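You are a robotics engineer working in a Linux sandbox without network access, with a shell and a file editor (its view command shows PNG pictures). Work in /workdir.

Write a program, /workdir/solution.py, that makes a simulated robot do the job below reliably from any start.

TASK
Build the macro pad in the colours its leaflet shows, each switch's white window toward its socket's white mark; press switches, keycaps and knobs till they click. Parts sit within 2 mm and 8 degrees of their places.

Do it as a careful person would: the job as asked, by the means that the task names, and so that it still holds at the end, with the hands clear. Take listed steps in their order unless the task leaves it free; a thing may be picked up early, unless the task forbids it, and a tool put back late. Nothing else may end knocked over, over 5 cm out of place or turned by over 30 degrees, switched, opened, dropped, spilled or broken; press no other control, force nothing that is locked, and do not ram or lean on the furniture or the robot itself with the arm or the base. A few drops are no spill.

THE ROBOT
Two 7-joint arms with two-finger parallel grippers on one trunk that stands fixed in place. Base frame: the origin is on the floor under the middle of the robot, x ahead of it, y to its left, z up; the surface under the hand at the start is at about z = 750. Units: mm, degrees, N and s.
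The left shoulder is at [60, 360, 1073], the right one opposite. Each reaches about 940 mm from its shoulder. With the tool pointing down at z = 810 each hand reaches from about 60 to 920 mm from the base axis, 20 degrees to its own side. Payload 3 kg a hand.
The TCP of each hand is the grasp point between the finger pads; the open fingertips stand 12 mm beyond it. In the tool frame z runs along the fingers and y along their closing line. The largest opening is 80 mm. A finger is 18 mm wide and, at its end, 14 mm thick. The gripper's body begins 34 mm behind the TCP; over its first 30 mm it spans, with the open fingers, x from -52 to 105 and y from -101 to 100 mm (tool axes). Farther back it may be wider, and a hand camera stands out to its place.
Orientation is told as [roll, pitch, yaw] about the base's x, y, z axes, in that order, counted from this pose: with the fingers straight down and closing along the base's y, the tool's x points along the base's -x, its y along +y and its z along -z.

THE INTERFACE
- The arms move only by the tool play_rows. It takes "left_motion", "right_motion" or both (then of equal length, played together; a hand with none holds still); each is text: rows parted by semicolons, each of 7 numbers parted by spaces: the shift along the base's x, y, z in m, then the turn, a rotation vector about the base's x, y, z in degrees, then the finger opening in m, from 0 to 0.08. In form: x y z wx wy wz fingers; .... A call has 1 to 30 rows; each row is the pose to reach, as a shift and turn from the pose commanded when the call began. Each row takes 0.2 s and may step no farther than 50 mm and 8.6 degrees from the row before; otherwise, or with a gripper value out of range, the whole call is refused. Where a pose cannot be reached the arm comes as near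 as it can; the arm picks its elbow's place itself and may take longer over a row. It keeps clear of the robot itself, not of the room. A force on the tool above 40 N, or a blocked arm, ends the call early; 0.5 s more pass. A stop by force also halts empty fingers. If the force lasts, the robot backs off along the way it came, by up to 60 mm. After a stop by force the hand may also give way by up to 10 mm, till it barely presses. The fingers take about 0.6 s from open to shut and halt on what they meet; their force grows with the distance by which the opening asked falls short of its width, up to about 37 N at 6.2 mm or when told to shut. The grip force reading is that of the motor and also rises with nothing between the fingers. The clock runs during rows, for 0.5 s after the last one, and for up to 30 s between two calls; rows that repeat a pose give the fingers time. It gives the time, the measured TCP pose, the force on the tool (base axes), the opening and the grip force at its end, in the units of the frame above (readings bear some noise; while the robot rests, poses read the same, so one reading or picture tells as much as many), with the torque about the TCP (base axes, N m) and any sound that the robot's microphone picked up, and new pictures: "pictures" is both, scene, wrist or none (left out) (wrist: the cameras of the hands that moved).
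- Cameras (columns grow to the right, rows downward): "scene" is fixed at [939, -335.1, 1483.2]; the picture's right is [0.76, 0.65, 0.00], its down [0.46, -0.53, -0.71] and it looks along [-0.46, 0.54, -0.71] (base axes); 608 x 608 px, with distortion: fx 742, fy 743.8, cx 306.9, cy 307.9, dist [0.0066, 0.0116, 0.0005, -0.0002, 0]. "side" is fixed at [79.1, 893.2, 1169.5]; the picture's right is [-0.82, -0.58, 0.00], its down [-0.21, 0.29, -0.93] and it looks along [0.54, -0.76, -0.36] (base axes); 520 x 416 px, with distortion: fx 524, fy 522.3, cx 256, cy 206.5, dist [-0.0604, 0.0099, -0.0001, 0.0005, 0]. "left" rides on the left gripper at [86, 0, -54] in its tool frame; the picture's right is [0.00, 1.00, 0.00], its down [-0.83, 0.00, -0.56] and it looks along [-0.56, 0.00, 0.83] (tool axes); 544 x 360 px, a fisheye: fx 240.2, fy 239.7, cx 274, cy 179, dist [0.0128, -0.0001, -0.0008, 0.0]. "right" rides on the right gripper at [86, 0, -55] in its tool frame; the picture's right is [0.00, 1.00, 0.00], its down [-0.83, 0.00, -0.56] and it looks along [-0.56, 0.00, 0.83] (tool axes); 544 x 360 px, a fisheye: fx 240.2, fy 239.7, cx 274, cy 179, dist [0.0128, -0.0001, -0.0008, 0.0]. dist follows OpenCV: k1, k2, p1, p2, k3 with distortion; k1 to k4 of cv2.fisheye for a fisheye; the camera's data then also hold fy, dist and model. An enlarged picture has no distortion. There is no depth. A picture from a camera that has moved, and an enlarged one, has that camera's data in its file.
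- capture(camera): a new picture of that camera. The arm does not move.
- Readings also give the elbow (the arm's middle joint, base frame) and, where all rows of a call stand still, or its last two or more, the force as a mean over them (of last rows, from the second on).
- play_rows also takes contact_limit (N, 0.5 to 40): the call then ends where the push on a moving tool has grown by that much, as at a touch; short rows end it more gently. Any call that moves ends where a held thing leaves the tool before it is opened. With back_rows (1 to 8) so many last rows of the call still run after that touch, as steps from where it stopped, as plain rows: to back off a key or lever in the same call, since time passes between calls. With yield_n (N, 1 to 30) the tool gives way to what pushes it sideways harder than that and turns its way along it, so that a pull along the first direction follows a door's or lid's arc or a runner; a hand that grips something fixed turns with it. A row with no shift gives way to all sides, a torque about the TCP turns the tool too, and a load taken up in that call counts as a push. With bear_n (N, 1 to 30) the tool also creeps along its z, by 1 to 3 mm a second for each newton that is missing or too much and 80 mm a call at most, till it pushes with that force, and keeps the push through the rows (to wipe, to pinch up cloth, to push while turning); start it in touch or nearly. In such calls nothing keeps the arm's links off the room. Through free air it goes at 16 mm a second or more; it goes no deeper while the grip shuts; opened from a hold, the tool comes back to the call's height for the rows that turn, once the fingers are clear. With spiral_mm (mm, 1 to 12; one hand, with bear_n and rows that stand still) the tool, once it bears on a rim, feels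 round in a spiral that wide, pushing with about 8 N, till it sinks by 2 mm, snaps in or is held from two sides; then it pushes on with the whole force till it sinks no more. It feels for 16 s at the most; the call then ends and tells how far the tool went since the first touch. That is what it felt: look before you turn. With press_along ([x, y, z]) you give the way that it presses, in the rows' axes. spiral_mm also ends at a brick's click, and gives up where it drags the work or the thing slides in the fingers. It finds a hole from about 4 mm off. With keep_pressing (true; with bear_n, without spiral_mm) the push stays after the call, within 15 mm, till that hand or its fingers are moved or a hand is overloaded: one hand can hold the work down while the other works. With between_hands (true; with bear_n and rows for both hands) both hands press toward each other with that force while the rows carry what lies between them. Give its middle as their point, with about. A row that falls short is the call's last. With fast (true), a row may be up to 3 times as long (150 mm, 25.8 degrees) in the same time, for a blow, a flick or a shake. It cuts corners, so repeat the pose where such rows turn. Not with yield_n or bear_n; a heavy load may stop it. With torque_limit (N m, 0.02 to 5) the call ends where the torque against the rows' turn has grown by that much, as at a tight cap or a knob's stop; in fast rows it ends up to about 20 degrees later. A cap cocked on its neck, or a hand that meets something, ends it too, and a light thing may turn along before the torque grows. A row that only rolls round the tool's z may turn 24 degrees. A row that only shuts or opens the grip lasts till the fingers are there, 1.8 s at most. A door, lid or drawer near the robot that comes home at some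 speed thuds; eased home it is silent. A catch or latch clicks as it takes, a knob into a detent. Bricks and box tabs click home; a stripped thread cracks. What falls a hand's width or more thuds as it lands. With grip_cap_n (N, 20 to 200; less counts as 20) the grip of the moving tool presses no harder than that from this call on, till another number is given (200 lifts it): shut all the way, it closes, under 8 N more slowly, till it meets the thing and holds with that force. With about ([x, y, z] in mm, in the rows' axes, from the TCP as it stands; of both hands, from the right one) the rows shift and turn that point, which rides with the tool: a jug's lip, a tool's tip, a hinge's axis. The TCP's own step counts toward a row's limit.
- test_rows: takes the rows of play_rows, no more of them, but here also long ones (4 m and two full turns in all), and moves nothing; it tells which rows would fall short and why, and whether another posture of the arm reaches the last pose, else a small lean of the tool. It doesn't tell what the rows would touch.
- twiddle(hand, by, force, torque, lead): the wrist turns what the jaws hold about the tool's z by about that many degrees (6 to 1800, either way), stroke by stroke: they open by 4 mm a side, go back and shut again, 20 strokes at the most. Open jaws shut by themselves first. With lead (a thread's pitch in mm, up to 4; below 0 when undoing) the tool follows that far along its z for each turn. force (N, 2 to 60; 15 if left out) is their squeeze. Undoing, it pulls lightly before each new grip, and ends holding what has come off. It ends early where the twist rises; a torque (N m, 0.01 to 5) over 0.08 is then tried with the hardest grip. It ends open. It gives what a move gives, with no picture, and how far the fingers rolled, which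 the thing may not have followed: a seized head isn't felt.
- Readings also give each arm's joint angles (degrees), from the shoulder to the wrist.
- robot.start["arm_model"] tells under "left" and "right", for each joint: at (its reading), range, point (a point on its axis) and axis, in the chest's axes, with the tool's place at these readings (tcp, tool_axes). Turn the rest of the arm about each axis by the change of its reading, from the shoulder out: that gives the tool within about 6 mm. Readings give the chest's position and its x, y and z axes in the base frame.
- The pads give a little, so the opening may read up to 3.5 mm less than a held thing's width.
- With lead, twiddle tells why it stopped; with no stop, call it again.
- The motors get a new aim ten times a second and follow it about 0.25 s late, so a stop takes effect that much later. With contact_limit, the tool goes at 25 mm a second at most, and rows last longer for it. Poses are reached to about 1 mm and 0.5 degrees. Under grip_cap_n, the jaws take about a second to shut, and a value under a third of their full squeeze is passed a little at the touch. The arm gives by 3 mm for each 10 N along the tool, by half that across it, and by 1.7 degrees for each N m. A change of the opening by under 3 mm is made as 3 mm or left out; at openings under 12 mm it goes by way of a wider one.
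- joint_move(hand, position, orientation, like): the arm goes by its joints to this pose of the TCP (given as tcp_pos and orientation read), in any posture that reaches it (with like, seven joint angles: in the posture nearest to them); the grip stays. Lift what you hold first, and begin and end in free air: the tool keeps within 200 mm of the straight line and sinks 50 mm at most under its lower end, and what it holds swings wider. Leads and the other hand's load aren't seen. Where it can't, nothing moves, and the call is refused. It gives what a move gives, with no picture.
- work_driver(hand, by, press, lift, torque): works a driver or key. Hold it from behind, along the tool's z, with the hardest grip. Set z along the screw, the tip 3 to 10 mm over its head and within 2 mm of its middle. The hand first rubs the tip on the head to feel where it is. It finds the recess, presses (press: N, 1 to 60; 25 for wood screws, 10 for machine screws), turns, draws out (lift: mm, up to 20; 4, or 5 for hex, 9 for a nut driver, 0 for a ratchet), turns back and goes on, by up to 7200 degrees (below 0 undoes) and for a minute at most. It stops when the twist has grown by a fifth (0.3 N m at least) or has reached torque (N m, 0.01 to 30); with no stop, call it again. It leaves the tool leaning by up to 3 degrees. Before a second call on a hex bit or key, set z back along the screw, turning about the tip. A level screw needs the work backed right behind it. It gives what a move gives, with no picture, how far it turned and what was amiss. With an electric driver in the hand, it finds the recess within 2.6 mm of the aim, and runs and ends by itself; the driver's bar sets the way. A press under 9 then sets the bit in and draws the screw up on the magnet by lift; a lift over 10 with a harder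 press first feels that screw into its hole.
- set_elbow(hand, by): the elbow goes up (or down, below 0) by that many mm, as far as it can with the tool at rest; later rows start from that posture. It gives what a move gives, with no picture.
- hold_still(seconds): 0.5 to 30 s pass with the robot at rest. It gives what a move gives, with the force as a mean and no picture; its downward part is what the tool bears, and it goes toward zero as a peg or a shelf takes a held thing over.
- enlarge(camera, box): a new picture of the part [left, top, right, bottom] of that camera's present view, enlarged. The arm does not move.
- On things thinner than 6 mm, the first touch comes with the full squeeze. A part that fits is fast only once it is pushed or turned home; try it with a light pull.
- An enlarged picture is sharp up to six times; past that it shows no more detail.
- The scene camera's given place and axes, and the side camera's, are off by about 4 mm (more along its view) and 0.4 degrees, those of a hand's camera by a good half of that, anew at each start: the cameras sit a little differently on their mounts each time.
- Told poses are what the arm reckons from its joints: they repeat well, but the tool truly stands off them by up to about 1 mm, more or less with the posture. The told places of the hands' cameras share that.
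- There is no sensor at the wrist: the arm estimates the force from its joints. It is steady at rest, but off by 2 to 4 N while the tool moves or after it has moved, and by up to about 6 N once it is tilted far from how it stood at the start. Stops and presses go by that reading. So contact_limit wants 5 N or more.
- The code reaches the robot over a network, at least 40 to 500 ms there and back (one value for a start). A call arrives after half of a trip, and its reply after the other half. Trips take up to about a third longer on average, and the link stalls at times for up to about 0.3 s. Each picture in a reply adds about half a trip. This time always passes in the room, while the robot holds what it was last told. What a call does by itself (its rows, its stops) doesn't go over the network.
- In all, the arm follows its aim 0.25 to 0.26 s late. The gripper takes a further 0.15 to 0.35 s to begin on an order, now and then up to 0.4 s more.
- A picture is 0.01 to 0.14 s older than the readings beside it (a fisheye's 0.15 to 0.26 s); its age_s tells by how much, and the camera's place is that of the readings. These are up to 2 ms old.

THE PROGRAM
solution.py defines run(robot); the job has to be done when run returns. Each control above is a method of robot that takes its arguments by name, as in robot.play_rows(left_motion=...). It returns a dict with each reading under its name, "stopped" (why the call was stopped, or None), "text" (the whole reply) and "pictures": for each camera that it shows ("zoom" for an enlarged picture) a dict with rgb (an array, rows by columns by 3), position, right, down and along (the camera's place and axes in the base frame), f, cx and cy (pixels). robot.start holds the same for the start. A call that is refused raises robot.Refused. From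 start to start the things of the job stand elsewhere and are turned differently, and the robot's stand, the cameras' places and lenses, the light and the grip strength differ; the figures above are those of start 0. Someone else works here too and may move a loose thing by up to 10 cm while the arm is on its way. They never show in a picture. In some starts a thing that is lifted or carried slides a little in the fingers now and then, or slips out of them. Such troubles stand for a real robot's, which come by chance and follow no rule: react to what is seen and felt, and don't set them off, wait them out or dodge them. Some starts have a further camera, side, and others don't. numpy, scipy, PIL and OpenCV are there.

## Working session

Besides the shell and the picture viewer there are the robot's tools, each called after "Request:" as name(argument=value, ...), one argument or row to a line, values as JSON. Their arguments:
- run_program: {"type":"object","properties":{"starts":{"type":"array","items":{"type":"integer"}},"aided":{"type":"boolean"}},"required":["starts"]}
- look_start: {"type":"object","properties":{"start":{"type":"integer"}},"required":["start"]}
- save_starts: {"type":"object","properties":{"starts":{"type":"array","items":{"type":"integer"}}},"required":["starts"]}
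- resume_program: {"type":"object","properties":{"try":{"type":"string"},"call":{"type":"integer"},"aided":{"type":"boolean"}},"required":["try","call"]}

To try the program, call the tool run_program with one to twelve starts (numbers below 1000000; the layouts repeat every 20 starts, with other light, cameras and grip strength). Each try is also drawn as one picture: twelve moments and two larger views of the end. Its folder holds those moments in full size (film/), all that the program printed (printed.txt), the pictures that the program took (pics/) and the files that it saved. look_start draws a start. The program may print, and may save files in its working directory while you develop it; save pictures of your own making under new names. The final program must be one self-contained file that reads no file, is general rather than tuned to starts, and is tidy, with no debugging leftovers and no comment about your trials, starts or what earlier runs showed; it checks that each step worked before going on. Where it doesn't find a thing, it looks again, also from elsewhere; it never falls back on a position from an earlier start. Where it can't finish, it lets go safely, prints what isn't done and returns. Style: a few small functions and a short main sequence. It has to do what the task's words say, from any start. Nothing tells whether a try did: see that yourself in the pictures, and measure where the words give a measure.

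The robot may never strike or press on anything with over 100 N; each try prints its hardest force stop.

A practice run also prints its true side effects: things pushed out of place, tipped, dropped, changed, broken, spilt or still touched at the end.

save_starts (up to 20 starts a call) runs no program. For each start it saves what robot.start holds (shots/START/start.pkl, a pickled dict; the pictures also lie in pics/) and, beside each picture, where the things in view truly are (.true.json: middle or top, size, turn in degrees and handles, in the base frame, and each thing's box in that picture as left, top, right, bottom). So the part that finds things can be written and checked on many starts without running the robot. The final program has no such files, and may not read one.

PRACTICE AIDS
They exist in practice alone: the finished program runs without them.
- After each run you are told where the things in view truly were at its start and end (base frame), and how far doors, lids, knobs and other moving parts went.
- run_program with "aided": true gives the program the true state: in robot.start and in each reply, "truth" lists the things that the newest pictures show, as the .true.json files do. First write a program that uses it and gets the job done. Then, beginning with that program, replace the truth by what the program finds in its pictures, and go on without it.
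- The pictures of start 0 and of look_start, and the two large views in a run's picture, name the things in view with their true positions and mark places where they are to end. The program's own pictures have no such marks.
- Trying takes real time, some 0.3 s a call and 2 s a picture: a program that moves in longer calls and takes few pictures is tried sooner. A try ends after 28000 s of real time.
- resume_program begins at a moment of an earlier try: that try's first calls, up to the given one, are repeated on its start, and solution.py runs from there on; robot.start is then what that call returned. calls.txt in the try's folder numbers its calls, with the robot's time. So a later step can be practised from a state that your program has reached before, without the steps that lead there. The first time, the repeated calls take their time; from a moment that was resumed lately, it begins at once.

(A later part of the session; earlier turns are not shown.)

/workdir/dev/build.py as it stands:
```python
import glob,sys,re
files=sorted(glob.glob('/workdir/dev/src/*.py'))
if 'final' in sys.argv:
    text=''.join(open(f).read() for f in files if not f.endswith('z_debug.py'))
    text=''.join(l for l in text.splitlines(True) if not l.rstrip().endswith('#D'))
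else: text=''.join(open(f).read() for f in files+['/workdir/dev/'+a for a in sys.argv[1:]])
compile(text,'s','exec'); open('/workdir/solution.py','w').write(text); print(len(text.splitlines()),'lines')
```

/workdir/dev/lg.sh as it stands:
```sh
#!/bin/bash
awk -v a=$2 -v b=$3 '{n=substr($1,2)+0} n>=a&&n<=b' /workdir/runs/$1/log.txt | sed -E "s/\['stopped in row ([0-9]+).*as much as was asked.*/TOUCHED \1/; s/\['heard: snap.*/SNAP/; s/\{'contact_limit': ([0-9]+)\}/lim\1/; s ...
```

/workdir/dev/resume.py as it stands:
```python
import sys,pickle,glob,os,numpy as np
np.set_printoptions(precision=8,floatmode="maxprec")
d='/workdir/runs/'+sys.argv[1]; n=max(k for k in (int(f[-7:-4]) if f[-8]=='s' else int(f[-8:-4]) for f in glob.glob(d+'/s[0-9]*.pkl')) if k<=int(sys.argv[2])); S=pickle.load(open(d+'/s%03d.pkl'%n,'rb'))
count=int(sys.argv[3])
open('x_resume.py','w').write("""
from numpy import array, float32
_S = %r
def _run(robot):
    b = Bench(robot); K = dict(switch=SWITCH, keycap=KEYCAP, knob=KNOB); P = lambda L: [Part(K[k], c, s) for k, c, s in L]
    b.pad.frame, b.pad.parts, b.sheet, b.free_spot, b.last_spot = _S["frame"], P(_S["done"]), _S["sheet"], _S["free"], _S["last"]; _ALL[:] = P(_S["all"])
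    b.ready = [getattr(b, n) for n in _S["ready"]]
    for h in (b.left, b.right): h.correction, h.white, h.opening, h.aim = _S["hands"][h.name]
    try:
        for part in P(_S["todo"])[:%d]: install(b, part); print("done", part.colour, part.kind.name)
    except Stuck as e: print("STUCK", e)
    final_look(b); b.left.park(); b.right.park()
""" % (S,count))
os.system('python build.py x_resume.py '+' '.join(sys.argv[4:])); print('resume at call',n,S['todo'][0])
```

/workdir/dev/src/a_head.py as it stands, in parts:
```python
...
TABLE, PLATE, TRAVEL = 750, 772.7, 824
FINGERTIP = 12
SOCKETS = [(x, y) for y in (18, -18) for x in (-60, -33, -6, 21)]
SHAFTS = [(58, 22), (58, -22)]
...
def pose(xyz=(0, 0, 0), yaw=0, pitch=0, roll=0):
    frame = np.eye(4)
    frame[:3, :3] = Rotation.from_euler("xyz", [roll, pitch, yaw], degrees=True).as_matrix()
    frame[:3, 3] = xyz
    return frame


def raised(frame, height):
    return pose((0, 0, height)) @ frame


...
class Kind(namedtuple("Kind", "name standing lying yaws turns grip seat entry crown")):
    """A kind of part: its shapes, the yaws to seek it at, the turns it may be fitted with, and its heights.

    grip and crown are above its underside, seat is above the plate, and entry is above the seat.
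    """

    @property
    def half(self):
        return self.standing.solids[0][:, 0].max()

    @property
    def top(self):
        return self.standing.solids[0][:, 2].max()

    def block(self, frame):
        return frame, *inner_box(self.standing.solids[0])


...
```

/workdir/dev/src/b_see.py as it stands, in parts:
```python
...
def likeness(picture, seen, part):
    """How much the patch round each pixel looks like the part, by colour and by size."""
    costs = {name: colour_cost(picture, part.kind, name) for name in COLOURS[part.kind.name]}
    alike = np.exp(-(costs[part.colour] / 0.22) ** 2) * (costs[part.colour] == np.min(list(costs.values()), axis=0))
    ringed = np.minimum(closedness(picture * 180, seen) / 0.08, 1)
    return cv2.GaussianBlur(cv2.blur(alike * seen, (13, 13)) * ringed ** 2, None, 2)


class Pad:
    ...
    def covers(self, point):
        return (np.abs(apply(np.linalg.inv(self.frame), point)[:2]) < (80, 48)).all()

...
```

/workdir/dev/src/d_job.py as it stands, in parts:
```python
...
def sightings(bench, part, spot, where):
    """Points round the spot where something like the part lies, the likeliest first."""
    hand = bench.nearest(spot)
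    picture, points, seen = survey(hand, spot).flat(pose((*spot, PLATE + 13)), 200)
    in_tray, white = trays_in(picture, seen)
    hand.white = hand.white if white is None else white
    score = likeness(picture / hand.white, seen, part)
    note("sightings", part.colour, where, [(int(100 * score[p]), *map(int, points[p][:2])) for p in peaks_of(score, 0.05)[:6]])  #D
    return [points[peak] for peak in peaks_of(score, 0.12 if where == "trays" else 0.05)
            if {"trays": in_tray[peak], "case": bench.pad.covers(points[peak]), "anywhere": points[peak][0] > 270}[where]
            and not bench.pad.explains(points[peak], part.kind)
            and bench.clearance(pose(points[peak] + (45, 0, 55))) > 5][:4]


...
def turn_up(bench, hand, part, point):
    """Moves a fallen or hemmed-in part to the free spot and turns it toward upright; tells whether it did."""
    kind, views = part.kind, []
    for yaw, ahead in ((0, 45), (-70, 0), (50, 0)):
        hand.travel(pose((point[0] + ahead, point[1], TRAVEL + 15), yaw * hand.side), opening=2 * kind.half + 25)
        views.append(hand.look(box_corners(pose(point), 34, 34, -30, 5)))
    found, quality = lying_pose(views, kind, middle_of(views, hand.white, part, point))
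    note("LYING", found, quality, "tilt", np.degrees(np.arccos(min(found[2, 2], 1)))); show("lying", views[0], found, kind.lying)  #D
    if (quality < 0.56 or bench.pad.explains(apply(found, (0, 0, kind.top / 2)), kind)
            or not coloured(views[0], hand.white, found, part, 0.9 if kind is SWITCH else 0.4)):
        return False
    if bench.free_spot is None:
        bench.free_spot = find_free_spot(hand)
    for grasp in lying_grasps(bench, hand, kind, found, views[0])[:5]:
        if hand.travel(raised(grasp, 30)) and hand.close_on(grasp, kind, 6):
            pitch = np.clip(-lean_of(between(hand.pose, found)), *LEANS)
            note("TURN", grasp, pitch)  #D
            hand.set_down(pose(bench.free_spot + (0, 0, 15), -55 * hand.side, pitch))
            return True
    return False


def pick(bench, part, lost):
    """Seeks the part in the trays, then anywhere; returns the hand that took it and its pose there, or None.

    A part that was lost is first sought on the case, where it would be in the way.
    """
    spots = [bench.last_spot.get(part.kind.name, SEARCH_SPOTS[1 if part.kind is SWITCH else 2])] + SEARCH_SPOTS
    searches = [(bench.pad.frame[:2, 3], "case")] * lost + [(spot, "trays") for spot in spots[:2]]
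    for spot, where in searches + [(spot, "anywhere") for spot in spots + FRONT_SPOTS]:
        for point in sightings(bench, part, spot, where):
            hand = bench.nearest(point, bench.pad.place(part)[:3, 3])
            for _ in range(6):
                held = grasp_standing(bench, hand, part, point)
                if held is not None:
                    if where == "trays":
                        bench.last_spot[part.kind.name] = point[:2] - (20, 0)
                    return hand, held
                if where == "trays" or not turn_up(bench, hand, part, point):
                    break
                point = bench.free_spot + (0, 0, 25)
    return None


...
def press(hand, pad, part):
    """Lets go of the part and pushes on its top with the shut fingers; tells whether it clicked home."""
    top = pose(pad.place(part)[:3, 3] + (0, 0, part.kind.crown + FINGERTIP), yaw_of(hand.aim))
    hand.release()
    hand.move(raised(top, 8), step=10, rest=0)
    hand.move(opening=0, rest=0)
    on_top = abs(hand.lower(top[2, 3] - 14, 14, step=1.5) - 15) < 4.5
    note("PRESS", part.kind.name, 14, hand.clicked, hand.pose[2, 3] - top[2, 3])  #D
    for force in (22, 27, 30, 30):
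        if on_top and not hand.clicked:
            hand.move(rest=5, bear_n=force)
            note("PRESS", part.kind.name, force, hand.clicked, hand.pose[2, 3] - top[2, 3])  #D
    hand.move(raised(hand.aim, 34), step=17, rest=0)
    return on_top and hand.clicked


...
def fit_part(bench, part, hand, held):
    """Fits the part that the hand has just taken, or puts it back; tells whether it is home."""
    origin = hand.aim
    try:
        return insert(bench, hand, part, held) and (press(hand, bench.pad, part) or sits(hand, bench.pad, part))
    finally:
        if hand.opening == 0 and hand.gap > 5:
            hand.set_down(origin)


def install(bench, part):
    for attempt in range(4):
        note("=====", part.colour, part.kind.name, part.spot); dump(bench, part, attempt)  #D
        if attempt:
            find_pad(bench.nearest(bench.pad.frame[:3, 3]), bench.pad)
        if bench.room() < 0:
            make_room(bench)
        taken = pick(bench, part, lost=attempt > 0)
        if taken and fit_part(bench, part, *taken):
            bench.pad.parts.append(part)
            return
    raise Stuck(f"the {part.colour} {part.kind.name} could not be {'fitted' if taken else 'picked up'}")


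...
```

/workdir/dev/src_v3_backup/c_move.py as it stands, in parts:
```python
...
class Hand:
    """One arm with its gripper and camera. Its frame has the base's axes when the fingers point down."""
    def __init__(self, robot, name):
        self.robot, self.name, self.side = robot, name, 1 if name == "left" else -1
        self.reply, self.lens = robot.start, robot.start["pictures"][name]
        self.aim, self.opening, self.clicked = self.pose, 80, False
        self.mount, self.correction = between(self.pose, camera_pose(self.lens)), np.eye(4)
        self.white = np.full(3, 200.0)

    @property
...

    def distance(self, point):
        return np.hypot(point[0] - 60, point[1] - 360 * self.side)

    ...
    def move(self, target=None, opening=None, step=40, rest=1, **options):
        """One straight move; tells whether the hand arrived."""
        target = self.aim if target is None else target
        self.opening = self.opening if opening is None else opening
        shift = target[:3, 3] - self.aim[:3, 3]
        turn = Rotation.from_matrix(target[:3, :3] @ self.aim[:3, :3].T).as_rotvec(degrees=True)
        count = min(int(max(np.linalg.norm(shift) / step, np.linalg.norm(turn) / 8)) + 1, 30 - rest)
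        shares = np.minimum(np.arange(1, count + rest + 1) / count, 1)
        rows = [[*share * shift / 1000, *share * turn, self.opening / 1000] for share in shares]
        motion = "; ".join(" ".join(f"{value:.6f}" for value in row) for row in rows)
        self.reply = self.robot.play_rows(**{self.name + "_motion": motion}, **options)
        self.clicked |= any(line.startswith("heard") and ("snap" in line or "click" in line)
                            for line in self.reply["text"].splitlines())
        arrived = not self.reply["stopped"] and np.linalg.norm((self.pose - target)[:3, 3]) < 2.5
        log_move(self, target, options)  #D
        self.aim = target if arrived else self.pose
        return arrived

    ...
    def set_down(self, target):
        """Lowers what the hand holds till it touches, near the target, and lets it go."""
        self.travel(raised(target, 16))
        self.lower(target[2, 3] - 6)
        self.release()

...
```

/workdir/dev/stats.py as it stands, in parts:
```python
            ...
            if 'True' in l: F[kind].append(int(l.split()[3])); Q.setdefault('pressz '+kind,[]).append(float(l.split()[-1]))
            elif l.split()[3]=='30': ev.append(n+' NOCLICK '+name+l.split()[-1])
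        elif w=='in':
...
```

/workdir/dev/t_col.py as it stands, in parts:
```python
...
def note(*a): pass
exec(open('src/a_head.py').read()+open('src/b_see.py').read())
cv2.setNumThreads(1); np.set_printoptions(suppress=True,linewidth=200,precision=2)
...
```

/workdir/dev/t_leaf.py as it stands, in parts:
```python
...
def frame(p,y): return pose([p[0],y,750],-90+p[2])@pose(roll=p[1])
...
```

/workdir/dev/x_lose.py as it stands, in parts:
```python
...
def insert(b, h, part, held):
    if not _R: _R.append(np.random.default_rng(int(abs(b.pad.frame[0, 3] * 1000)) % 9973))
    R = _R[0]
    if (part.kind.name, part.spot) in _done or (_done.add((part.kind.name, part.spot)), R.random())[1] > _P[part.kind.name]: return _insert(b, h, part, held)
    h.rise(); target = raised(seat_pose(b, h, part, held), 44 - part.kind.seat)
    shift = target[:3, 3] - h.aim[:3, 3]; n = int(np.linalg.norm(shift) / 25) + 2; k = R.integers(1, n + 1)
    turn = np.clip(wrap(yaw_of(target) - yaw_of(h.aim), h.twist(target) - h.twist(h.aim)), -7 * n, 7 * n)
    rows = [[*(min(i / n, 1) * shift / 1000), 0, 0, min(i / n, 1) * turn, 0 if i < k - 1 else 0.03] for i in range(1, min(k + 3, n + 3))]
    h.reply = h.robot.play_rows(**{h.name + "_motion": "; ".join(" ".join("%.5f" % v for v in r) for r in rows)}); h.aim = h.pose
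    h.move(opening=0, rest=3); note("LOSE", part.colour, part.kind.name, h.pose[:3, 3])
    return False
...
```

View /workdir/dev/m.png

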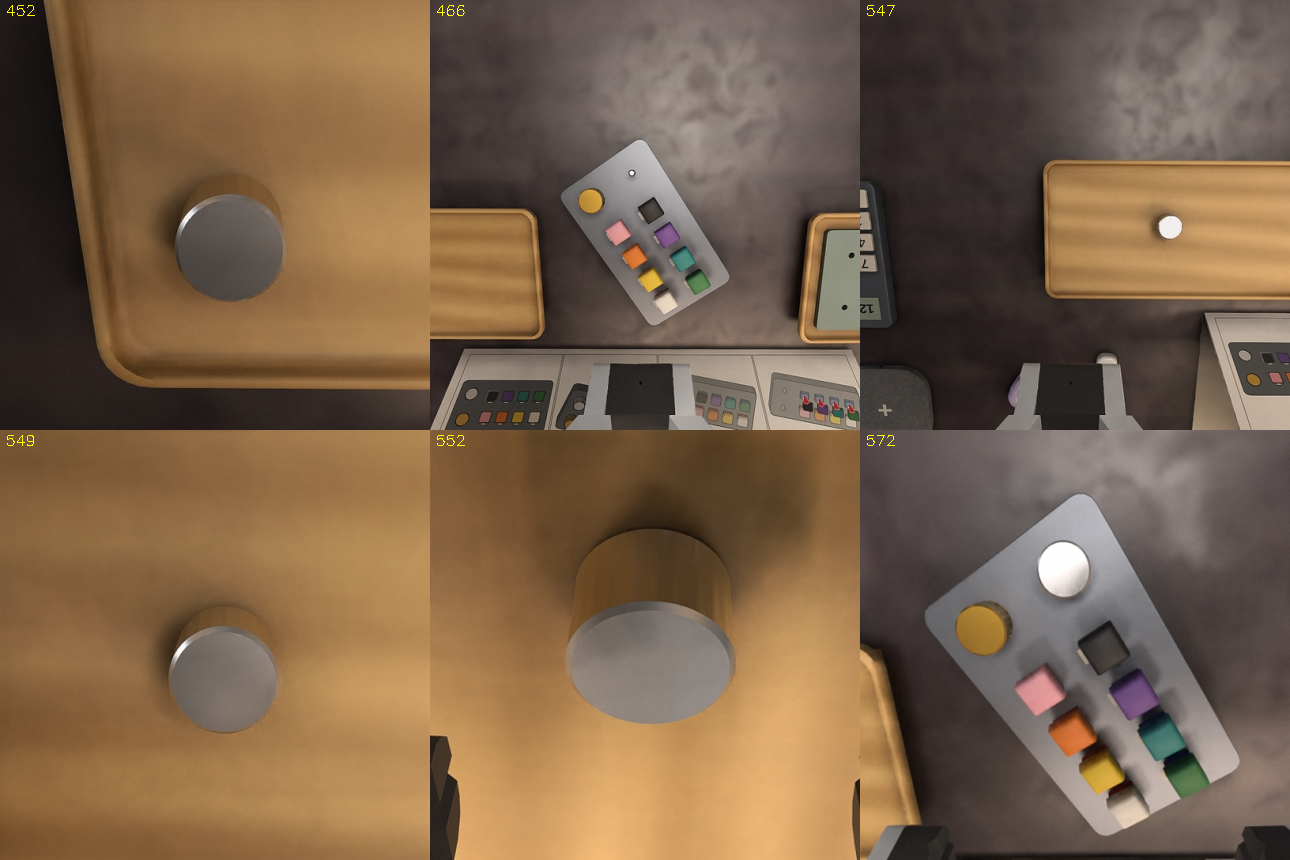

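```bash
cd /workdir/dev && cp -r src src_v4_backup && python - <<'E'
import re
p='src/c_move.py'; s=open(p).read()
s=s.replace("""        self.white = np.full(3, 200.0)
""","""        self.white, self.parted_at = np.full(3, 200.0), None
""")
s=s.replace("""    def distance(self, point):""","""    @property
    def loaded(self):
        return self.opening == 0 and self.gap > 12

    def distance(self, point):""")
s=s.replace("""        target = self.aim if target is None else target
        self.opening =""","""        target, start, loaded = self.aim if target is None else target, self.pose, self.loaded
        self.opening =""")
s=s.replace("""        arrived = not self.reply["stopped"]""","""        if loaded and not self.loaded:
            way = (self.pose - start)[:2, 3]
            self.parted_at = self.pose[:2, 3] - way * min(STOPPING_WAY / (np.linalg.norm(way) + 1), 1)
        arrived = not self.reply["stopped"]""")
open(p,'w').write(s)
p='src/a_head.py'; s=open(p).read()
s=s.replace("FINGERTIP = 12\n","FINGERTIP, STOPPING_WAY = 12, 45\n")
open(p,'w').write(s)
p='src/d_job.py'; s=open(p).read()
s=s.replace('''    score = likeness(picture / hand.white, seen, part)
''','''    score = likeness(picture / hand.white, seen, part)
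    if where == "close":
        score *= np.exp(-(np.linalg.norm(points[..., :2] - spot, axis=2) / 110) ** 2)
''')
s=s.replace('''            if {"trays": in_tray[peak], "case": bench.pad.covers(points[peak]), "anywhere": points[peak][0] > 270}[where]
''','''            if (in_tray[peak] if where == "trays" else points[peak][0] > 270)
''')
s=s.replace('''def pick(bench, part, lost):
    """Seeks the part in the trays, then anywhere; returns the hand that took it and its pose there, or None.

    A part that was lost is first sought on the case, where it would be in the way.
    """''','''def pick(bench, part, lost_at):
    """Seeks the part close to where it was lost, if it was, then in the trays, then anywhere.

    Returns the hand that took it and its pose there, or None.
    """''')
s=s.replace('''    searches = [(bench.pad.frame[:2, 3], "case")] * lost + [(spot, "trays") for spot in spots[:2]]
''','''    searches = [(lost_at, "close")] * (lost_at is not None) + [(spot, "trays") for spot in spots[:2]]
''')
s=s.replace('''def install(bench, part):
    for attempt in range(4):''','''def install(bench, part):
    lost_at = None
    for attempt in range(4):''')
s=s.replace('''        taken = pick(bench, part, lost=attempt > 0)
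        if taken and fit_part(bench, part, *taken):
            bench.pad.parts.append(part)
            return
''','''        taken = pick(bench, part, lost_at)
        if taken and fit_part(bench, part, *taken):
            bench.pad.parts.append(part)
            return
        lost_at = taken[0].parted_at if taken else lost_at
''')
s=s.replace('''        if hand.opening == 0 and hand.gap > 5:
            hand.set_down(origin)''','''        if hand.loaded:
            hand.set_down(origin)''')
s=s.replace('''    for force in (22, 27, 30, 30):
        if on_top and not hand.clicked:
            hand.move(rest=5, bear_n=force)
''','''    for force in (22, 27, 30, None, None):
        if on_top and not hand.clicked:
            hand.move(rest=5, bear_n=force) if force else hand.move(raised(hand.aim, -1.2), rest=4)
''')
s=s.replace('''            hand.set_down(pose(bench.free_spot + (0, 0, 15), -55 * hand.side, pitch))
            return True
''','''            hand.set_down(pose(bench.free_spot + (0, 0, 15), -55 * hand.side, pitch))
            return True
        if hand.gap < 10:
            break
''')
open(p,'w').write(s)
E
sed -n '/^def press/,/^def sits/p' src/d_job.py; python resume.py 022_start102 240 1
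```

```text
def press(hand, pad, part):
    """Lets go of the part and pushes on its top with the shut fingers; tells whether it clicked home."""
    top = pose(pad.place(part)[:3, 3] + (0, 0, part.kind.crown + FINGERTIP), yaw_of(hand.aim))
    hand.release()
    hand.move(raised(top, 8), step=10, rest=0)
    hand.move(opening=0, rest=0)
    on_top = abs(hand.lower(top[2, 3] - 14, 14, step=1.5) - 15) < 4.5
    note("PRESS", part.kind.name, 14, hand.clicked, hand.pose[2, 3] - top[2, 3])  #D
    for force in (22, 27, 30, None, None):
        if on_top and not hand.clicked:
            hand.move(rest=5, bear_n=force) if force else hand.move(raised(hand.aim, -1.2), rest=4)
            note("PRESS", part.kind.name, force, hand.clicked, hand.pose[2, 3] - top[2, 3])  #D
    hand.move(raised(hand.aim, 34), step=17, rest=0)
    return on_top and hand.clicked


def sits(hand, pad, part):
1066 lines
resume at call 222 ('keycap', 'white', (-60, 18))
```

Request:
resume_program(
  try="022_start102",
  call=222,
)

```text
start 102: the program ran to its end; ended at 413 s after 32 calls; force stops 0; side effects: none; picture: runs/023_start102/film.png
truly, at the start (base frame, mm): macro pad case middle [612.0, 36.0, 767.0], turned -1.0 degrees; red key switch middle [671.0, 380.0, 788.0], turned -90.0 degrees; white keycap middle [623.0, -132.0, 779.0], turned -90.0 degrees; red key switch middle [619.0, 330.0, 788.0], turned -90.0 degrees; yellow keycap middle [675.0, -181.0, 779.0], turned -90.0 degrees; red key switch middle [671.0, 280.0, 788.0], turned -90.0 degrees; orange keycap middle [623.0, -230.0, 779.0], turned -90.0 degrees; red key switch middle [619.0, 230.0, 788.0], turned -90.0 degrees; pink keycap middle [675.0, -83.0, 779.0], turned -90.0 degrees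; blue key switch middle [619.0, 380.0, 788.0], turned -90.0 degrees; green keycap middle [675.0, -230.0, 779.0], turned -90.0 degrees; blue key switch middle [671.0, 330.0, 788.0], turned -90.0 degrees; teal keycap middle [623.0, -83.0, 779.0], turned -90.0 degrees; blue key switch middle [619.0, 280.0, 788.0], turned -90.0 degrees; purple keycap middle [675.0, -132.0, 779.0], turned -90.0 degrees; blue key switch middle [671.0, 230.0, 788.0], turned -90.0 degrees
truly, at the end (base frame, mm): macro pad case middle [611.0, 35.0, 767.0], turned -1.0 degrees; red key switch middle [605.0, 53.0, 774.0], turned -1.0 degrees; white keycap middle [551.0, 54.0, 784.0], turned -91.0 degrees; red key switch middle [578.0, 54.0, 774.0], turned -1.0 degrees; yellow keycap middle [675.0, -181.0, 779.0], turned -90.0 degrees; red key switch middle [632.0, 53.0, 774.0], turned -1.0 degrees; orange keycap middle [623.0, -230.0, 779.0], turned -90.0 degrees; red key switch middle [551.0, 54.0, 774.0], turned -1.0 degrees; pink keycap middle [675.0, -83.0, 779.0], turned -90.0 degrees; blue key switch middle [577.0, 18.0, 774.0], turned -1.0 degrees; green keycap middle [675.0, -230.0, 779.0], turned -90.0 degrees; blue key switch middle [550.0, 18.0, 774.0], turned -1.0 degrees; teal keycap middle [623.0, -83.0, 779.0], turned -90.0 degrees; blue key switch middle [604.0, 17.0, 774.0], turned -1.0 degrees; purple keycap middle [675.0, -132.0, 779.0], turned -90.0 degrees; blue key switch middle [631.0, 17.0, 774.0], turned -1.0 degrees
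done white keycap
```

```bash
cd /workdir && dev/lg.sh 023_start102 20 32 200
```

```text
#20. r [551.3 53.9 794.1|r-0.1 p0.2 y-0.6] err [0. 0. 0.] gap 22.1 F [1.2, -0.7, 1.9]  
#21. r [551.1 53.8 808.9|r-0.1 p0.2 y-0.6] err [ 0.26 -0.26 -0.27] gap 22.1 F [0.9, -1.5, 1.4]  
#22. r [551.1 54.0 809.0|r-0.1 p0.2 y-0.6] err [ 0.26 -0.06 -0.17] gap 0.0 F [0.9, -1.5, 1.5]  
#23. r [551.1 54.2 803.1|r-0.1 p0.2 y-0.6] err [ 0.26  0.14 15.76] gap 0.0 F [1.1, -0.9, 3.2] lim14 TOUCHED 9
#23 PRESS keycap 14 False 1.93
#24. r [551.2 54.4 802.8|r-0.1 p0.0 y-0.6] err [ 0.1  0.2 -0.3] gap 0.0 F [-2.4, -5.2, 21.1] {'bear_n': 22} 
#24 PRESS keycap 22 False 1.63
#25. r [550.8 54.5 801.8|r-0.2 p0.0 y-0.6] err [-0.3  0.3 -1.3] gap 0.0 F [-5.7, -9.8, 27.4] {'bear_n': 27} SNAP
#25 PRESS keycap 27 True 0.63
#26. r [550.0 53.9 823.4|r-0.1 p0.2 y-0.6] err [ -1.1  -0.3 -13.7] gap 0.0 F [0.7, -1.2, 1.4]  
#27. r [420.2 -449.7 1020.6|r0.1 p-0.4 y-0.2] err [0.2 0.3 0.6] gap 0.0 F [-0.9, -2.2, 1.8]  
#28. l [620.0 35.7 882.9|r0.2 p10.1 y0.1] err [-0.63  0.32  0.43] gap 79.8 F [0.3, 0.0, -0.1]  
#30. l [419.4 450.8 1020.3|r0.3 p0.3 y0.0] err [-0.6  0.8  0.3] gap 79.8 F [1.3, -0.9, -1.1]  
```

```bash
cd /workdir/dev && cat > x_deaf.py <<'E'

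Hand.clicked = property(lambda s: False, lambda s, v: None)
E
python resume.py 022_start102 240 2 x_deaf.py
```

```text
1068 lines
resume at call 222 ('keycap', 'white', (-60, 18))
```

Request:
resume_program(
  try="022_start102",
  call=222,
)

```text
start 102: the program ran to its end; ended at 472 s after 73 calls; force stops 0; side effects: none; picture: runs/024_start102/film.png
truly, at the start (base frame, mm): macro pad case middle [612.0, 36.0, 767.0], turned -1.0 degrees; red key switch middle [671.0, 380.0, 788.0], turned -90.0 degrees; white keycap middle [623.0, -132.0, 779.0], turned -90.0 degrees; red key switch middle [619.0, 330.0, 788.0], turned -90.0 degrees; yellow keycap middle [675.0, -181.0, 779.0], turned -90.0 degrees; red key switch middle [671.0, 280.0, 788.0], turned -90.0 degrees; orange keycap middle [623.0, -230.0, 779.0], turned -90.0 degrees; red key switch middle [619.0, 230.0, 788.0], turned -90.0 degrees; pink keycap middle [675.0, -83.0, 779.0], turned -90.0 degrees; blue key switch middle [619.0, 380.0, 788.0], turned -90.0 degrees; green keycap middle [675.0, -230.0, 779.0], turned -90.0 degrees; blue key switch middle [671.0, 330.0, 788.0], turned -90.0 degrees; teal keycap middle [623.0, -83.0, 779.0], turned -90.0 degrees; blue key switch middle [619.0, 280.0, 788.0], turned -90.0 degrees; purple keycap middle [675.0, -132.0, 779.0], turned -90.0 degrees; blue key switch middle [671.0, 230.0, 788.0], turned -90.0 degrees
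truly, at the end (base frame, mm): macro pad case middle [610.0, 35.0, 767.0], turned -1.0 degrees; red key switch middle [605.0, 53.0, 774.0], turned -1.0 degrees; white keycap middle [551.0, 54.0, 784.0], turned -91.0 degrees; red key switch middle [578.0, 54.0, 774.0], turned -1.0 degrees; yellow keycap middle [578.0, 54.0, 784.0], turned -91.0 degrees; red key switch middle [632.0, 53.0, 774.0], turned -1.0 degrees; orange keycap middle [623.0, -230.0, 779.0], turned -90.0 degrees; red key switch middle [551.0, 54.0, 774.0], turned -1.0 degrees; pink keycap middle [675.0, -83.0, 779.0], turned -90.0 degrees; blue key switch middle [577.0, 18.0, 774.0], turned -1.0 degrees; green keycap middle [675.0, -230.0, 779.0], turned -90.0 degrees; blue key switch middle [550.0, 18.0, 774.0], turned -1.0 degrees; teal keycap middle [623.0, -83.0, 779.0], turned -90.0 degrees; blue key switch middle [604.0, 17.0, 774.0], turned -1.0 degrees; purple keycap middle [675.0, -132.0, 779.0], turned -90.0 degrees; blue key switch middle [631.0, 17.0, 774.0], turned -1.0 degrees
done white keycap
done yellow keycap
```

```bash
cd /workdir && dev/lg.sh 024_start102 22 80 200 | grep -A16 'lim14' | grep -v PRESS | grep -E 'lim14|bear|SITS|gap 0.0|stopped' | cut -c1-170 | head -30
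```

```text
#25. r [550.5 53.6 803.1|r0.4 p0.1 y-1.1] err [ 0.    0.4  16.11] gap 0.0 F [0.5, -1.0, 3.7] lim14 TOUCHED 8
#26. r [550.9 53.6 801.6|r0.2 p0.2 y-1.1] err [ 0.4  0.  -1.5] gap 0.0 F [-1.6, -4.8, 21.4] {'bear_n': 22} SNAP
#27. r [550.9 53.7 801.6|r0.2 p0.2 y-1.1] err [ 0.4  0.1 -1.5] gap 0.0 F [-3.5, -6.9, 27.8] {'bear_n': 27} 
#28. r [551.0 53.8 801.6|r0.2 p0.2 y-1.1] err [ 0.5  0.2 -1.5] gap 0.0 F [-3.9, -7.3, 29.8] {'bear_n': 30} 
#29. r [551.0 53.9 801.5|r0.2 p0.2 y-1.1] err [ 0.5  0.3 -0.4] gap 0.0 F [-4.9, -8.0, 31.8]  
#30. r [551.1 54.1 801.5|r0.2 p0.2 y-1.1] err [0.6 0.5 0.8] gap 0.0 F [-5.4, -8.6, 34.1]  
#31. r [549.6 52.9 819.9|r0.1 p0.4 y-1.1] err [ -0.9  -0.7 -14.8] gap 0.0 F [1.1, -1.3, 2.5]  
#33 SITS keycap [-0.01 0.4 0.12|r0.0 p0.0 y0.3] 0.88
#58. r [577.6 53.4 803.3|r0.0 p0.0 y-0.3] err [-0.13 -0.05 15.92] gap 0.0 F [2.1, -1.6, 2.7] lim14 TOUCHED 10
#59. r [577.8 53.6 803.0|r0.0 p-0.1 y-0.3] err [ 0.2  0.2 -0.3] gap 0.0 F [-4.1, -7.5, 21.4] {'bear_n': 22} 
#60. r [577.8 53.6 803.0|r-0.0 p-0.2 y-0.3] err [ 0.2  0.2 -0.3] gap 0.0 F [-5.9, -9.4, 27.1] {'bear_n': 27} 
#61. r [577.8 53.5 801.7|r0.0 p-0.1 y-0.3] err [ 0.2  0.1 -1.6] gap 0.0 F [-6.2, -8.6, 29.2] {'bear_n': 30} SNAP
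#62. r [577.8 53.6 801.7|r-0.0 p-0.2 y-0.3] err [ 0.2  0.2 -0.4] gap 0.0 F [-6.8, -9.3, 31.4]  
#63. r [577.9 53.8 801.7|r-0.0 p-0.2 y-0.3] err [0.3 0.4 0.8] gap 0.0 F [-7.2, -9.9, 33.1]  
#64. r [577.8 53.6 821.2|r0.1 p-0.1 y-0.3] err [  0.2   0.2 -13.7] gap 0.0 F [0.5, -0.8, 1.1]  
#66 SITS keycap [0.03 -0.16 0.2|r0.0 p0.0 y0.1] 0.94
```

```bash
cd /workdir/dev && python - <<'E'
p='src/d_job.py'; s=open(p).read()
s=s.replace('''    for force in (22, 27, 30, None, None):
        if on_top and not hand.clicked:
            hand.move(rest=5, bear_n=force) if force else hand.move(raised(hand.aim, -1.2), rest=4)
            note("PRESS", part.kind.name, force, hand.clicked, hand.pose[2, 3] - top[2, 3])  #D
''','''    for force in (22, 27, 30):
        if on_top and not hand.clicked:
            hand.move(rest=5, bear_n=force)
            note("PRESS", part.kind.name, force, hand.clicked, hand.pose[2, 3] - top[2, 3])  #D
    if on_top and not hand.clicked:
        hand.move(raised(hand.aim, -3.5), step=0.5, rest=4)
        note("PRESS", part.kind.name, 36, hand.clicked, hand.pose[2, 3] - top[2, 3])  #D
''')
open(p,'w').write(s)
p='x_lose.py'; s=open(p).read()
s=s.replace("""    h.reply = h.robot""","""    start = h.pose; h.reply = h.robot""")
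s=s.replace("""note("LOSE",""","""way = (h.pose - start)[:2, 3]; h.parted_at = h.pose[:2, 3] - way * min(30 / (np.linalg.norm(way) + 1), 1); note("LOSE",""")
open(p,'w').write(s)
p='stats.py'; s=open(p).read()
s=s.replace("l.split()[3]=='30'","l.split()[3]=='36'")
open(p,'w').write(s)
E
python build.py x_lose.py
```

```text
1040 lines
```

Request:
run_program(
  starts=[1,3,4,5,7,8,10,11],
  aided=true,
)

```text
start 1: the program ran to its end; ended at 6289 s after 3734 calls; force stops 20, the hardest at 52 N; side effects: calculator was pressed out of turn; calculator was pressed out of turn; calculator was pressed out of turn; calculator was pressed out of turn; calculator was pressed out of turn; calculator was pressed out of turn; picture: runs/025_start1/film.png
truly, at the start (base frame, mm): macro pad case middle [513.0, 109.0, 767.0], turned 112.0 degrees; red key switch middle [571.0, 430.0, 788.0], turned -90.0 degrees; white keycap middle [519.0, -86.0, 779.0], turned -90.0 degrees; red key switch middle [519.0, 380.0, 788.0], turned -90.0 degrees; yellow keycap middle [571.0, -135.0, 779.0], turned -90.0 degrees; red key switch middle [571.0, 330.0, 788.0], turned -90.0 degrees; orange keycap middle [519.0, -184.0, 779.0], turned -90.0 degrees; red key switch middle [519.0, 280.0, 788.0], turned -90.0 degrees; pink keycap middle [571.0, -37.0, 779.0], turned -90.0 degrees; blue key switch middle [519.0, 430.0, 788.0], turned -90.0 degrees; green keycap middle [571.0, -184.0, 779.0], turned -90.0 degrees; blue key switch middle [571.0, 380.0, 788.0], turned -90.0 degrees; teal keycap middle [519.0, -37.0, 779.0], turned -90.0 degrees; blue key switch middle [519.0, 330.0, 788.0], turned -90.0 degrees; purple keycap middle [571.0, -86.0, 779.0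], turned -90.0 degrees; blue key switch middle [571.0, 280.0, 788.0], turned -90.0 degrees
truly, at the end (base frame, mm): macro pad case middle [513.0, 108.0, 767.0], turned 111.0 degrees; red key switch middle [508.0, 71.0, 774.0], turned 110.0 degrees; white keycap middle [517.0, 46.0, 784.0], turned 21.0 degrees; red key switch middle [517.0, 46.0, 774.0], turned 111.0 degrees; yellow keycap middle [495.0, 74.0, 782.0], turned 2.0 degrees; red key switch middle [530.0, 228.0, 758.0], turned -112.0 degrees; orange keycap middle [498.0, 96.0, 784.0], turned 21.0 degrees; red key switch middle [498.0, 96.0, 774.0], turned 111.0 degrees; pink keycap middle [573.0, -19.0, 779.0], turned -89.0 degrees; blue key switch middle [532.0, 109.0, 774.0], turned 111.0 degrees; green keycap middle [523.0, 12.0, 759.0], turned 65.0 degrees; blue key switch middle [522.0, 134.0, 774.0], turned 111.0 degrees; teal keycap middle [541.0, 84.0, 784.0], turned -69.0 degrees; blue key switch middle [551.0, 59.0, 774.0], turned 111.0 degrees; purple keycap middle [532.0, 109.0, 784.0], turned 21.0 degrees; blue key switch middle [541.0, 84.0, 774.0], turned 111.0 degrees
FAILED the red switch could not be picked up
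FAILED the yellow keycap could not be picked up
FAILED the green keycap could not be picked up
FAILED the black keycap could not be picked up
FAILED the silver knob could not be picked up
The macro pad is built.

start 3: the program ran to its end; ended at 2105 s after 1246 calls; force stops 8, the hardest at 52 N; side effects: calculator was pressed out of turn; calculator point was pressed out of turn; picture: runs/025_start3/film.png
truly, at the start (base frame, mm): macro pad case middle [580.0, 100.0, 767.0], turned 79.0 degrees; red key switch middle [621.0, 430.0, 788.0], turned -90.0 degrees; white keycap middle [575.0, -104.0, 779.0], turned -89.0 degrees; red key switch middle [569.0, 380.0, 788.0], turned -90.0 degrees; yellow keycap middle [627.0, -153.0, 779.0], turned -89.0 degrees; red key switch middle [621.0, 330.0, 788.0], turned -90.0 degrees; orange keycap middle [576.0, -202.0, 779.0], turned -89.0 degrees; red key switch middle [569.0, 280.0, 788.0], turned -90.0 degrees; pink keycap middle [626.0, -55.0, 779.0], turned -89.0 degrees; blue key switch middle [569.0, 430.0, 788.0], turned -90.0 degrees; green keycap middle [628.0, -202.0, 779.0], turned -89.0 degrees; blue key switch middle [621.0, 380.0, 788.0], turned -90.0 degrees; teal keycap middle [574.0, -55.0, 779.0], turned -89.0 degrees; blue key switch middle [569.0, 330.0, 788.0], turned -90.0 degrees; purple keycap middle [627.0, -104.0, 779.0], turned -89.0 degrees; blue key switch middle [621.0, 280.0, 788.0], turned -90.0 degrees
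truly, at the end (base frame, mm): macro pad case middle [493.0, 91.0, 767.0], turned 81.0 degrees; red key switch middle [465.0, 35.0, 774.0], turned 81.0 degrees; white keycap middle [465.0, 35.0, 784.0], turned -9.0 degrees; red key switch middle [470.0, 62.0, 774.0], turned 81.0 degrees; yellow keycap middle [470.0, 62.0, 784.0], turned -99.0 degrees; red key switch middle [474.0, 88.0, 774.0], turned 81.0 degrees; orange keycap middle [474.0, 88.0, 784.0], turned -99.0 degrees; red key switch middle [478.0, 115.0, 774.0], turned 81.0 degrees; pink keycap middle [478.0, 115.0, 784.0], turned -9.0 degrees; blue key switch middle [505.0, 56.0, 774.0], turned 81.0 degrees; green keycap middle [501.0, 29.0, 784.0], turned -99.0 degrees; blue key switch middle [501.0, 29.0, 774.0], turned 81.0 degrees; teal keycap middle [505.0, 56.0, 784.0], turned -9.0 degrees; blue key switch middle [514.0, 109.0, 774.0], turned 81.0 degrees; purple keycap middle [509.0, 83.0, 784.0], turned -9.0 degrees; blue key switch middle [509.0, 83.0, 774.0], turned 81.0 degrees
The macro pad is built.

start 4: the program ran to its end; ended at 5901 s after 2908 calls; force stops 14, the hardest at 50 N; side effects: calculator was pushed out of place; picture: runs/025_start4/film.png
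truly, at the start (base frame, mm): macro pad case middle [533.0, 191.0, 767.0], turned -167.0 degrees; red key switch middle [621.0, 530.0, 788.0], turned -90.0 degrees; white keycap middle [569.0, 14.0, 779.0], turned -90.0 degrees; red key switch middle [569.0, 480.0, 788.0], turned -90.0 degrees; yellow keycap middle [621.0, -35.0, 779.0], turned -90.0 degrees; red key switch middle [621.0, 430.0, 788.0], turned -90.0 degrees; orange keycap middle [569.0, -84.0, 779.0], turned -90.0 degrees; red key switch middle [569.0, 380.0, 788.0], turned -90.0 degrees; pink keycap middle [621.0, 63.0, 779.0], turned -90.0 degrees; blue key switch middle [569.0, 530.0, 788.0], turned -90.0 degrees; green keycap middle [621.0, -84.0, 779.0], turned -90.0 degrees; blue key switch middle [621.0, 480.0, 788.0], turned -90.0 degrees; teal keycap middle [569.0, 63.0, 779.0], turned -90.0 degrees; blue key switch middle [569.0, 430.0, 788.0], turned -90.0 degrees; purple keycap middle [621.0, 14.0, 779.0], turned -90.0 degrees; blue key switch middle [621.0, 380.0, 788.0], turned -90.0 degrees
truly, at the end (base frame, mm): 
FAILED the white keycap could not be fitted
The macro pad is built.

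start 5: the program ran to its end; ended at 5454 s after 3121 calls; force stops 14, the hardest at 59 N; side effects: none; picture: runs/025_start5/film.png
truly, at the start (base frame, mm): macro pad case middle [613.0, 219.0, 767.0], turned -104.0 degrees; red key switch middle [671.0, 530.0, 788.0], turned -90.0 degrees; white keycap middle [619.0, 14.0, 779.0], turned -90.0 degrees; red key switch middle [619.0, 480.0, 788.0], turned -90.0 degrees; yellow keycap middle [671.0, -35.0, 779.0], turned -90.0 degrees; red key switch middle [671.0, 430.0, 788.0], turned -90.0 degrees; orange keycap middle [619.0, -84.0, 779.0], turned -90.0 degrees; red key switch middle [619.0, 380.0, 788.0], turned -90.0 degrees; pink keycap middle [671.0, 63.0, 779.0], turned -90.0 degrees; blue key switch middle [619.0, 530.0, 788.0], turned -90.0 degrees; green keycap middle [671.0, -84.0, 779.0], turned -90.0 degrees; blue key switch middle [671.0, 480.0, 788.0], turned -90.0 degrees; teal keycap middle [619.0, 63.0, 779.0], turned -90.0 degrees; blue key switch middle [619.0, 430.0, 788.0], turned -90.0 degrees; purple keycap middle [671.0, 14.0, 779.0], turned -90.0 degrees; blue key switch middle [671.0, 380.0, 788.0], turned -90.0 degrees
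truly, at the end (base frame, mm): macro pad case middle [612.0, 218.0, 767.0], turned -104.0 degrees; red key switch middle [631.0, 220.0, 774.0], turned -104.0 degrees; white keycap middle [600.0, 73.0, 779.0], turned -116.0 degrees; red key switch middle [625.0, 193.0, 774.0], turned -104.0 degrees; yellow keycap middle [638.0, 246.0, 784.0], turned 166.0 degrees; red key switch middle [638.0, 246.0, 774.0], turned -104.0 degrees; orange keycap middle [631.0, 220.0, 784.0], turned -104.0 degrees; red key switch middle [645.0, 272.0, 774.0], turned -104.0 degrees; pink keycap middle [625.0, 193.0, 784.0], turned -105.0 degrees; blue key switch middle [610.0, 281.0, 774.0], turned -104.0 degrees; green keycap middle [610.0, 281.0, 784.0], turned -105.0 degrees; blue key switch middle [720.0, 426.0, 758.0], turned 0.0 degrees; teal keycap middle [603.0, 255.0, 784.0], turned -105.0 degrees; blue key switch middle [603.0, 255.0, 774.0], turned -104.0 degrees; purple keycap middle [672.0, 14.0, 779.0], turned -85.0 degrees; blue key switch middle [607.0, 314.0, 758.0], turned 68.0 degrees
FAILED the blue switch could not be picked up
FAILED the blue switch could not be picked up
FAILED the white keycap could not be picked up
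The macro pad is built.

start 7: the program ran to its end; ended at 1604 s after 828 calls; force stops 0; side effects: none; picture: runs/025_start7/film.png
truly, at the start (base frame, mm): macro pad case middle [507.0, 134.0, 767.0], turned -37.0 degrees; red key switch middle [571.0, 430.0, 788.0], turned -90.0 degrees; white keycap middle [519.0, -86.0, 779.0], turned -90.0 degrees; red key switch middle [519.0, 380.0, 788.0], turned -90.0 degrees; yellow keycap middle [571.0, -135.0, 779.0], turned -90.0 degrees; red key switch middle [571.0, 330.0, 788.0], turned -90.0 degrees; orange keycap middle [519.0, -184.0, 779.0], turned -90.0 degrees; red key switch middle [519.0, 280.0, 788.0], turned -90.0 degrees; pink keycap middle [571.0, -37.0, 779.0], turned -90.0 degrees; blue key switch middle [519.0, 430.0, 788.0], turned -90.0 degrees; green keycap middle [571.0, -184.0, 779.0], turned -90.0 degrees; blue key switch middle [571.0, 380.0, 788.0], turned -90.0 degrees; teal keycap middle [519.0, -37.0, 779.0], turned -90.0 degrees; blue key switch middle [519.0, 330.0, 788.0], turned -90.0 degrees; purple keycap middle [571.0, -86.0, 779.0], turned -90.0 degrees; blue key switch middle [571.0, 280.0, 788.0], turned -90.0 degrees
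truly, at the end (base frame, mm): macro pad case middle [507.0, 134.0, 767.0], turned -37.0 degrees; red key switch middle [534.0, 136.0, 774.0], turned -37.0 degrees; white keycap middle [469.0, 184.0, 784.0], turned -127.0 degrees; red key switch middle [469.0, 184.0, 774.0], turned -37.0 degrees; yellow keycap middle [491.0, 168.0, 784.0], turned -37.0 degrees; red key switch middle [491.0, 168.0, 774.0], turned -37.0 degrees; orange keycap middle [513.0, 152.0, 784.0], turned -37.0 degrees; red key switch middle [513.0, 152.0, 774.0], turned -37.0 degrees; pink keycap middle [534.0, 136.0, 784.0], turned -37.0 degrees; blue key switch middle [491.0, 123.0, 774.0], turned -36.0 degrees; green keycap middle [448.0, 156.0, 784.0], turned -37.0 degrees; blue key switch middle [469.0, 139.0, 774.0], turned -37.0 degrees; teal keycap middle [469.0, 139.0, 784.0], turned -36.0 degrees; blue key switch middle [513.0, 107.0, 774.0], turned -36.0 degrees; purple keycap middle [491.0, 123.0, 784.0], turned 54.0 degrees; blue key switch middle [448.0, 156.0, 774.0], turned -37.0 degrees
The macro pad is built.

start 8: the program ran to its end; ended at 3171 s after 1722 calls; force stops 1, the hardest at 50 N; side effects: none; picture: runs/025_start8/film.png
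truly, at the start (base frame, mm): macro pad case middle [492.0, 81.0, 767.0], turned -106.0 degrees; red key switch middle [571.0, 380.0, 788.0], turned -90.0 degrees; white keycap middle [519.0, -136.0, 779.0], turned -90.0 degrees; red key switch middle [519.0, 330.0, 788.0], turned -90.0 degrees; yellow keycap middle [571.0, -185.0, 779.0], turned -90.0 degrees; red key switch middle [571.0, 280.0, 788.0], turned -90.0 degrees; orange keycap middle [519.0, -234.0, 779.0], turned -90.0 degrees; red key switch middle [519.0, 230.0, 788.0], turned -90.0 degrees; pink keycap middle [571.0, -87.0, 779.0], turned -90.0 degrees; blue key switch middle [519.0, 380.0, 788.0], turned -90.0 degrees; green keycap middle [571.0, -234.0, 779.0], turned -90.0 degrees; blue key switch middle [571.0, 330.0, 788.0], turned -90.0 degrees; teal keycap middle [519.0, -87.0, 779.0], turned -90.0 degrees; blue key switch middle [519.0, 280.0, 788.0], turned -90.0 degrees; purple keycap middle [571.0, -136.0, 779.0], turned -90.0 degrees; blue key switch middle [571.0, 230.0, 788.0], turned -90.0 degrees
truly, at the end (base frame, mm): macro pad case middle [493.0, 80.0, 767.0], turned -106.0 degrees; red key switch middle [505.0, 55.0, 774.0], turned -106.0 degrees; white keycap middle [527.0, 133.0, 784.0], turned -16.0 degrees; red key switch middle [527.0, 133.0, 774.0], turned -106.0 degrees; yellow keycap middle [520.0, 107.0, 784.0], turned -106.0 degrees; red key switch middle [512.0, 81.0, 774.0], turned -106.0 degrees; orange keycap middle [512.0, 81.0, 784.0], turned -16.0 degrees; red key switch middle [520.0, 107.0, 774.0], turned -106.0 degrees; pink keycap middle [505.0, 55.0, 784.0], turned -106.0 degrees; blue key switch middle [477.0, 91.0, 774.0], turned -106.0 degrees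; green keycap middle [492.0, 142.0, 784.0], turned -16.0 degrees; blue key switch middle [485.0, 117.0, 774.0], turned -106.0 degrees; teal keycap middle [485.0, 117.0, 784.0], turned -106.0 degrees; blue key switch middle [492.0, 142.0, 774.0], turned -106.0 degrees; purple keycap middle [477.0, 91.0, 784.0], turned -15.0 degrees; blue key switch middle [470.0, 65.0, 774.0], turned -106.0 degrees
FAILED the gold knob could not be picked up
The macro pad is built.

start 10: the program ran to its end; ended at 1302 s after 811 calls; force stops 1, the hardest at 43 N; side effects: none; picture: runs/025_start10/film.png
truly, at the start (base frame, mm): macro pad case middle [462.0, 126.0, 767.0], turned -61.0 degrees; red key switch middle [572.0, 436.0, 788.0], turned -90.0 degrees; white keycap middle [519.0, -86.0, 779.0], turned -90.0 degrees; red key switch middle [520.0, 386.0, 788.0], turned -90.0 degrees; yellow keycap middle [571.0, -135.0, 779.0], turned -90.0 degrees; red key switch middle [571.0, 336.0, 788.0], turned -90.0 degrees; orange keycap middle [519.0, -184.0, 779.0], turned -90.0 degrees; red key switch middle [519.0, 286.0, 788.0], turned -90.0 degrees; pink keycap middle [571.0, -37.0, 779.0], turned -90.0 degrees; blue key switch middle [520.0, 436.0, 788.0], turned -90.0 degrees; green keycap middle [571.0, -184.0, 779.0], turned -90.0 degrees; blue key switch middle [572.0, 386.0, 788.0], turned -90.0 degrees; teal keycap middle [519.0, -37.0, 779.0], turned -90.0 degrees; blue key switch middle [519.0, 336.0, 788.0], turned -90.0 degrees; purple keycap middle [571.0, -86.0, 779.0], turned -90.0 degrees; blue key switch middle [571.0, 286.0, 788.0], turned -90.0 degrees
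truly, at the end (base frame, mm): macro pad case middle [462.0, 127.0, 767.0], turned -61.0 degrees; red key switch middle [462.0, 164.0, 774.0], turned -62.0 degrees; white keycap middle [449.0, 188.0, 784.0], turned -152.0 degrees; red key switch middle [449.0, 188.0, 774.0], turned -61.0 degrees; yellow keycap middle [462.0, 164.0, 784.0], turned 29.0 degrees; red key switch middle [488.0, 117.0, 774.0], turned -61.0 degrees; orange keycap middle [475.0, 140.0, 784.0], turned 29.0 degrees; red key switch middle [475.0, 140.0, 774.0], turned -61.0 degrees; pink keycap middle [488.0, 117.0, 784.0], turned -61.0 degrees; blue key switch middle [443.0, 123.0, 774.0], turned -61.0 degrees; green keycap middle [417.0, 171.0, 784.0], turned 29.0 degrees; blue key switch middle [430.0, 147.0, 774.0], turned -61.0 degrees; teal keycap middle [430.0, 147.0, 784.0], turned -62.0 degrees; blue key switch middle [417.0, 171.0, 774.0], turned -61.0 degrees; purple keycap middle [443.0, 123.0, 784.0], turned -61.0 degrees; blue key switch middle [456.0, 99.0, 774.0], turned -61.0 degrees
The macro pad is built.

start 11: the program ran to its end; ended at 9172 s after 6014 calls; force stops 5, the hardest at 48 N; side effects: none; picture: runs/025_start11/film.png
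truly, at the start (base frame, mm): macro pad case middle [500.0, 233.0, 767.0], turned 77.0 degrees; red key switch middle [571.0, 530.0, 788.0], turned -90.0 degrees; white keycap middle [519.0, 14.0, 779.0], turned -90.0 degrees; red key switch middle [519.0, 480.0, 788.0], turned -90.0 degrees; yellow keycap middle [571.0, -35.0, 779.0], turned -90.0 degrees; red key switch middle [571.0, 430.0, 788.0], turned -90.0 degrees; orange keycap middle [519.0, -84.0, 779.0], turned -90.0 degrees; red key switch middle [519.0, 380.0, 788.0], turned -90.0 degrees; pink keycap middle [571.0, 63.0, 779.0], turned -90.0 degrees; blue key switch middle [519.0, 530.0, 788.0], turned -90.0 degrees; green keycap middle [571.0, -84.0, 779.0], turned -90.0 degrees; blue key switch middle [571.0, 480.0, 788.0], turned -90.0 degrees; teal keycap middle [519.0, 63.0, 779.0], turned -90.0 degrees; blue key switch middle [519.0, 430.0, 788.0], turned -90.0 degrees; purple keycap middle [571.0, 14.0, 779.0], turned -90.0 degrees; blue key switch middle [571.0, 380.0, 788.0], turned -90.0 degrees
truly, at the end (base frame, mm): macro pad case middle [497.0, 231.0, 767.0], turned 78.0 degrees; red key switch middle [478.0, 229.0, 774.0], turned 77.0 degrees; white keycap middle [500.0, 74.0, 779.0], turned -102.0 degrees; red key switch middle [467.0, 176.0, 774.0], turned 78.0 degrees; yellow keycap middle [569.0, -32.0, 779.0], turned -85.0 degrees; red key switch middle [473.0, 202.0, 774.0], turned 78.0 degrees; orange keycap middle [478.0, 229.0, 784.0], turned 167.0 degrees; red key switch middle [484.0, 255.0, 774.0], turned 78.0 degrees; pink keycap middle [484.0, 255.0, 784.0], turned 77.0 degrees; blue key switch middle [514.0, 221.0, 774.0], turned 78.0 degrees; green keycap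 middle [502.0, 168.0, 784.0], turned -12.0 degrees; blue key switch middle [508.0, 195.0, 774.0], turned 78.0 degrees; teal keycap middle [520.0, 65.0, 779.0], turned -96.0 degrees; blue key switch middle [502.0, 168.0, 774.0], turned 78.0 degrees; purple keycap middle [514.0, 221.0, 784.0], turned 168.0 degrees; blue key switch middle [605.0, 151.0, 758.0], turned 74.0 degrees
FAILED the blue switch could not be fitted
FAILED the white keycap could not be picked up
FAILED the yellow keycap could not be fitted
FAILED the teal keycap could not be picked up
The macro pad is built.
```

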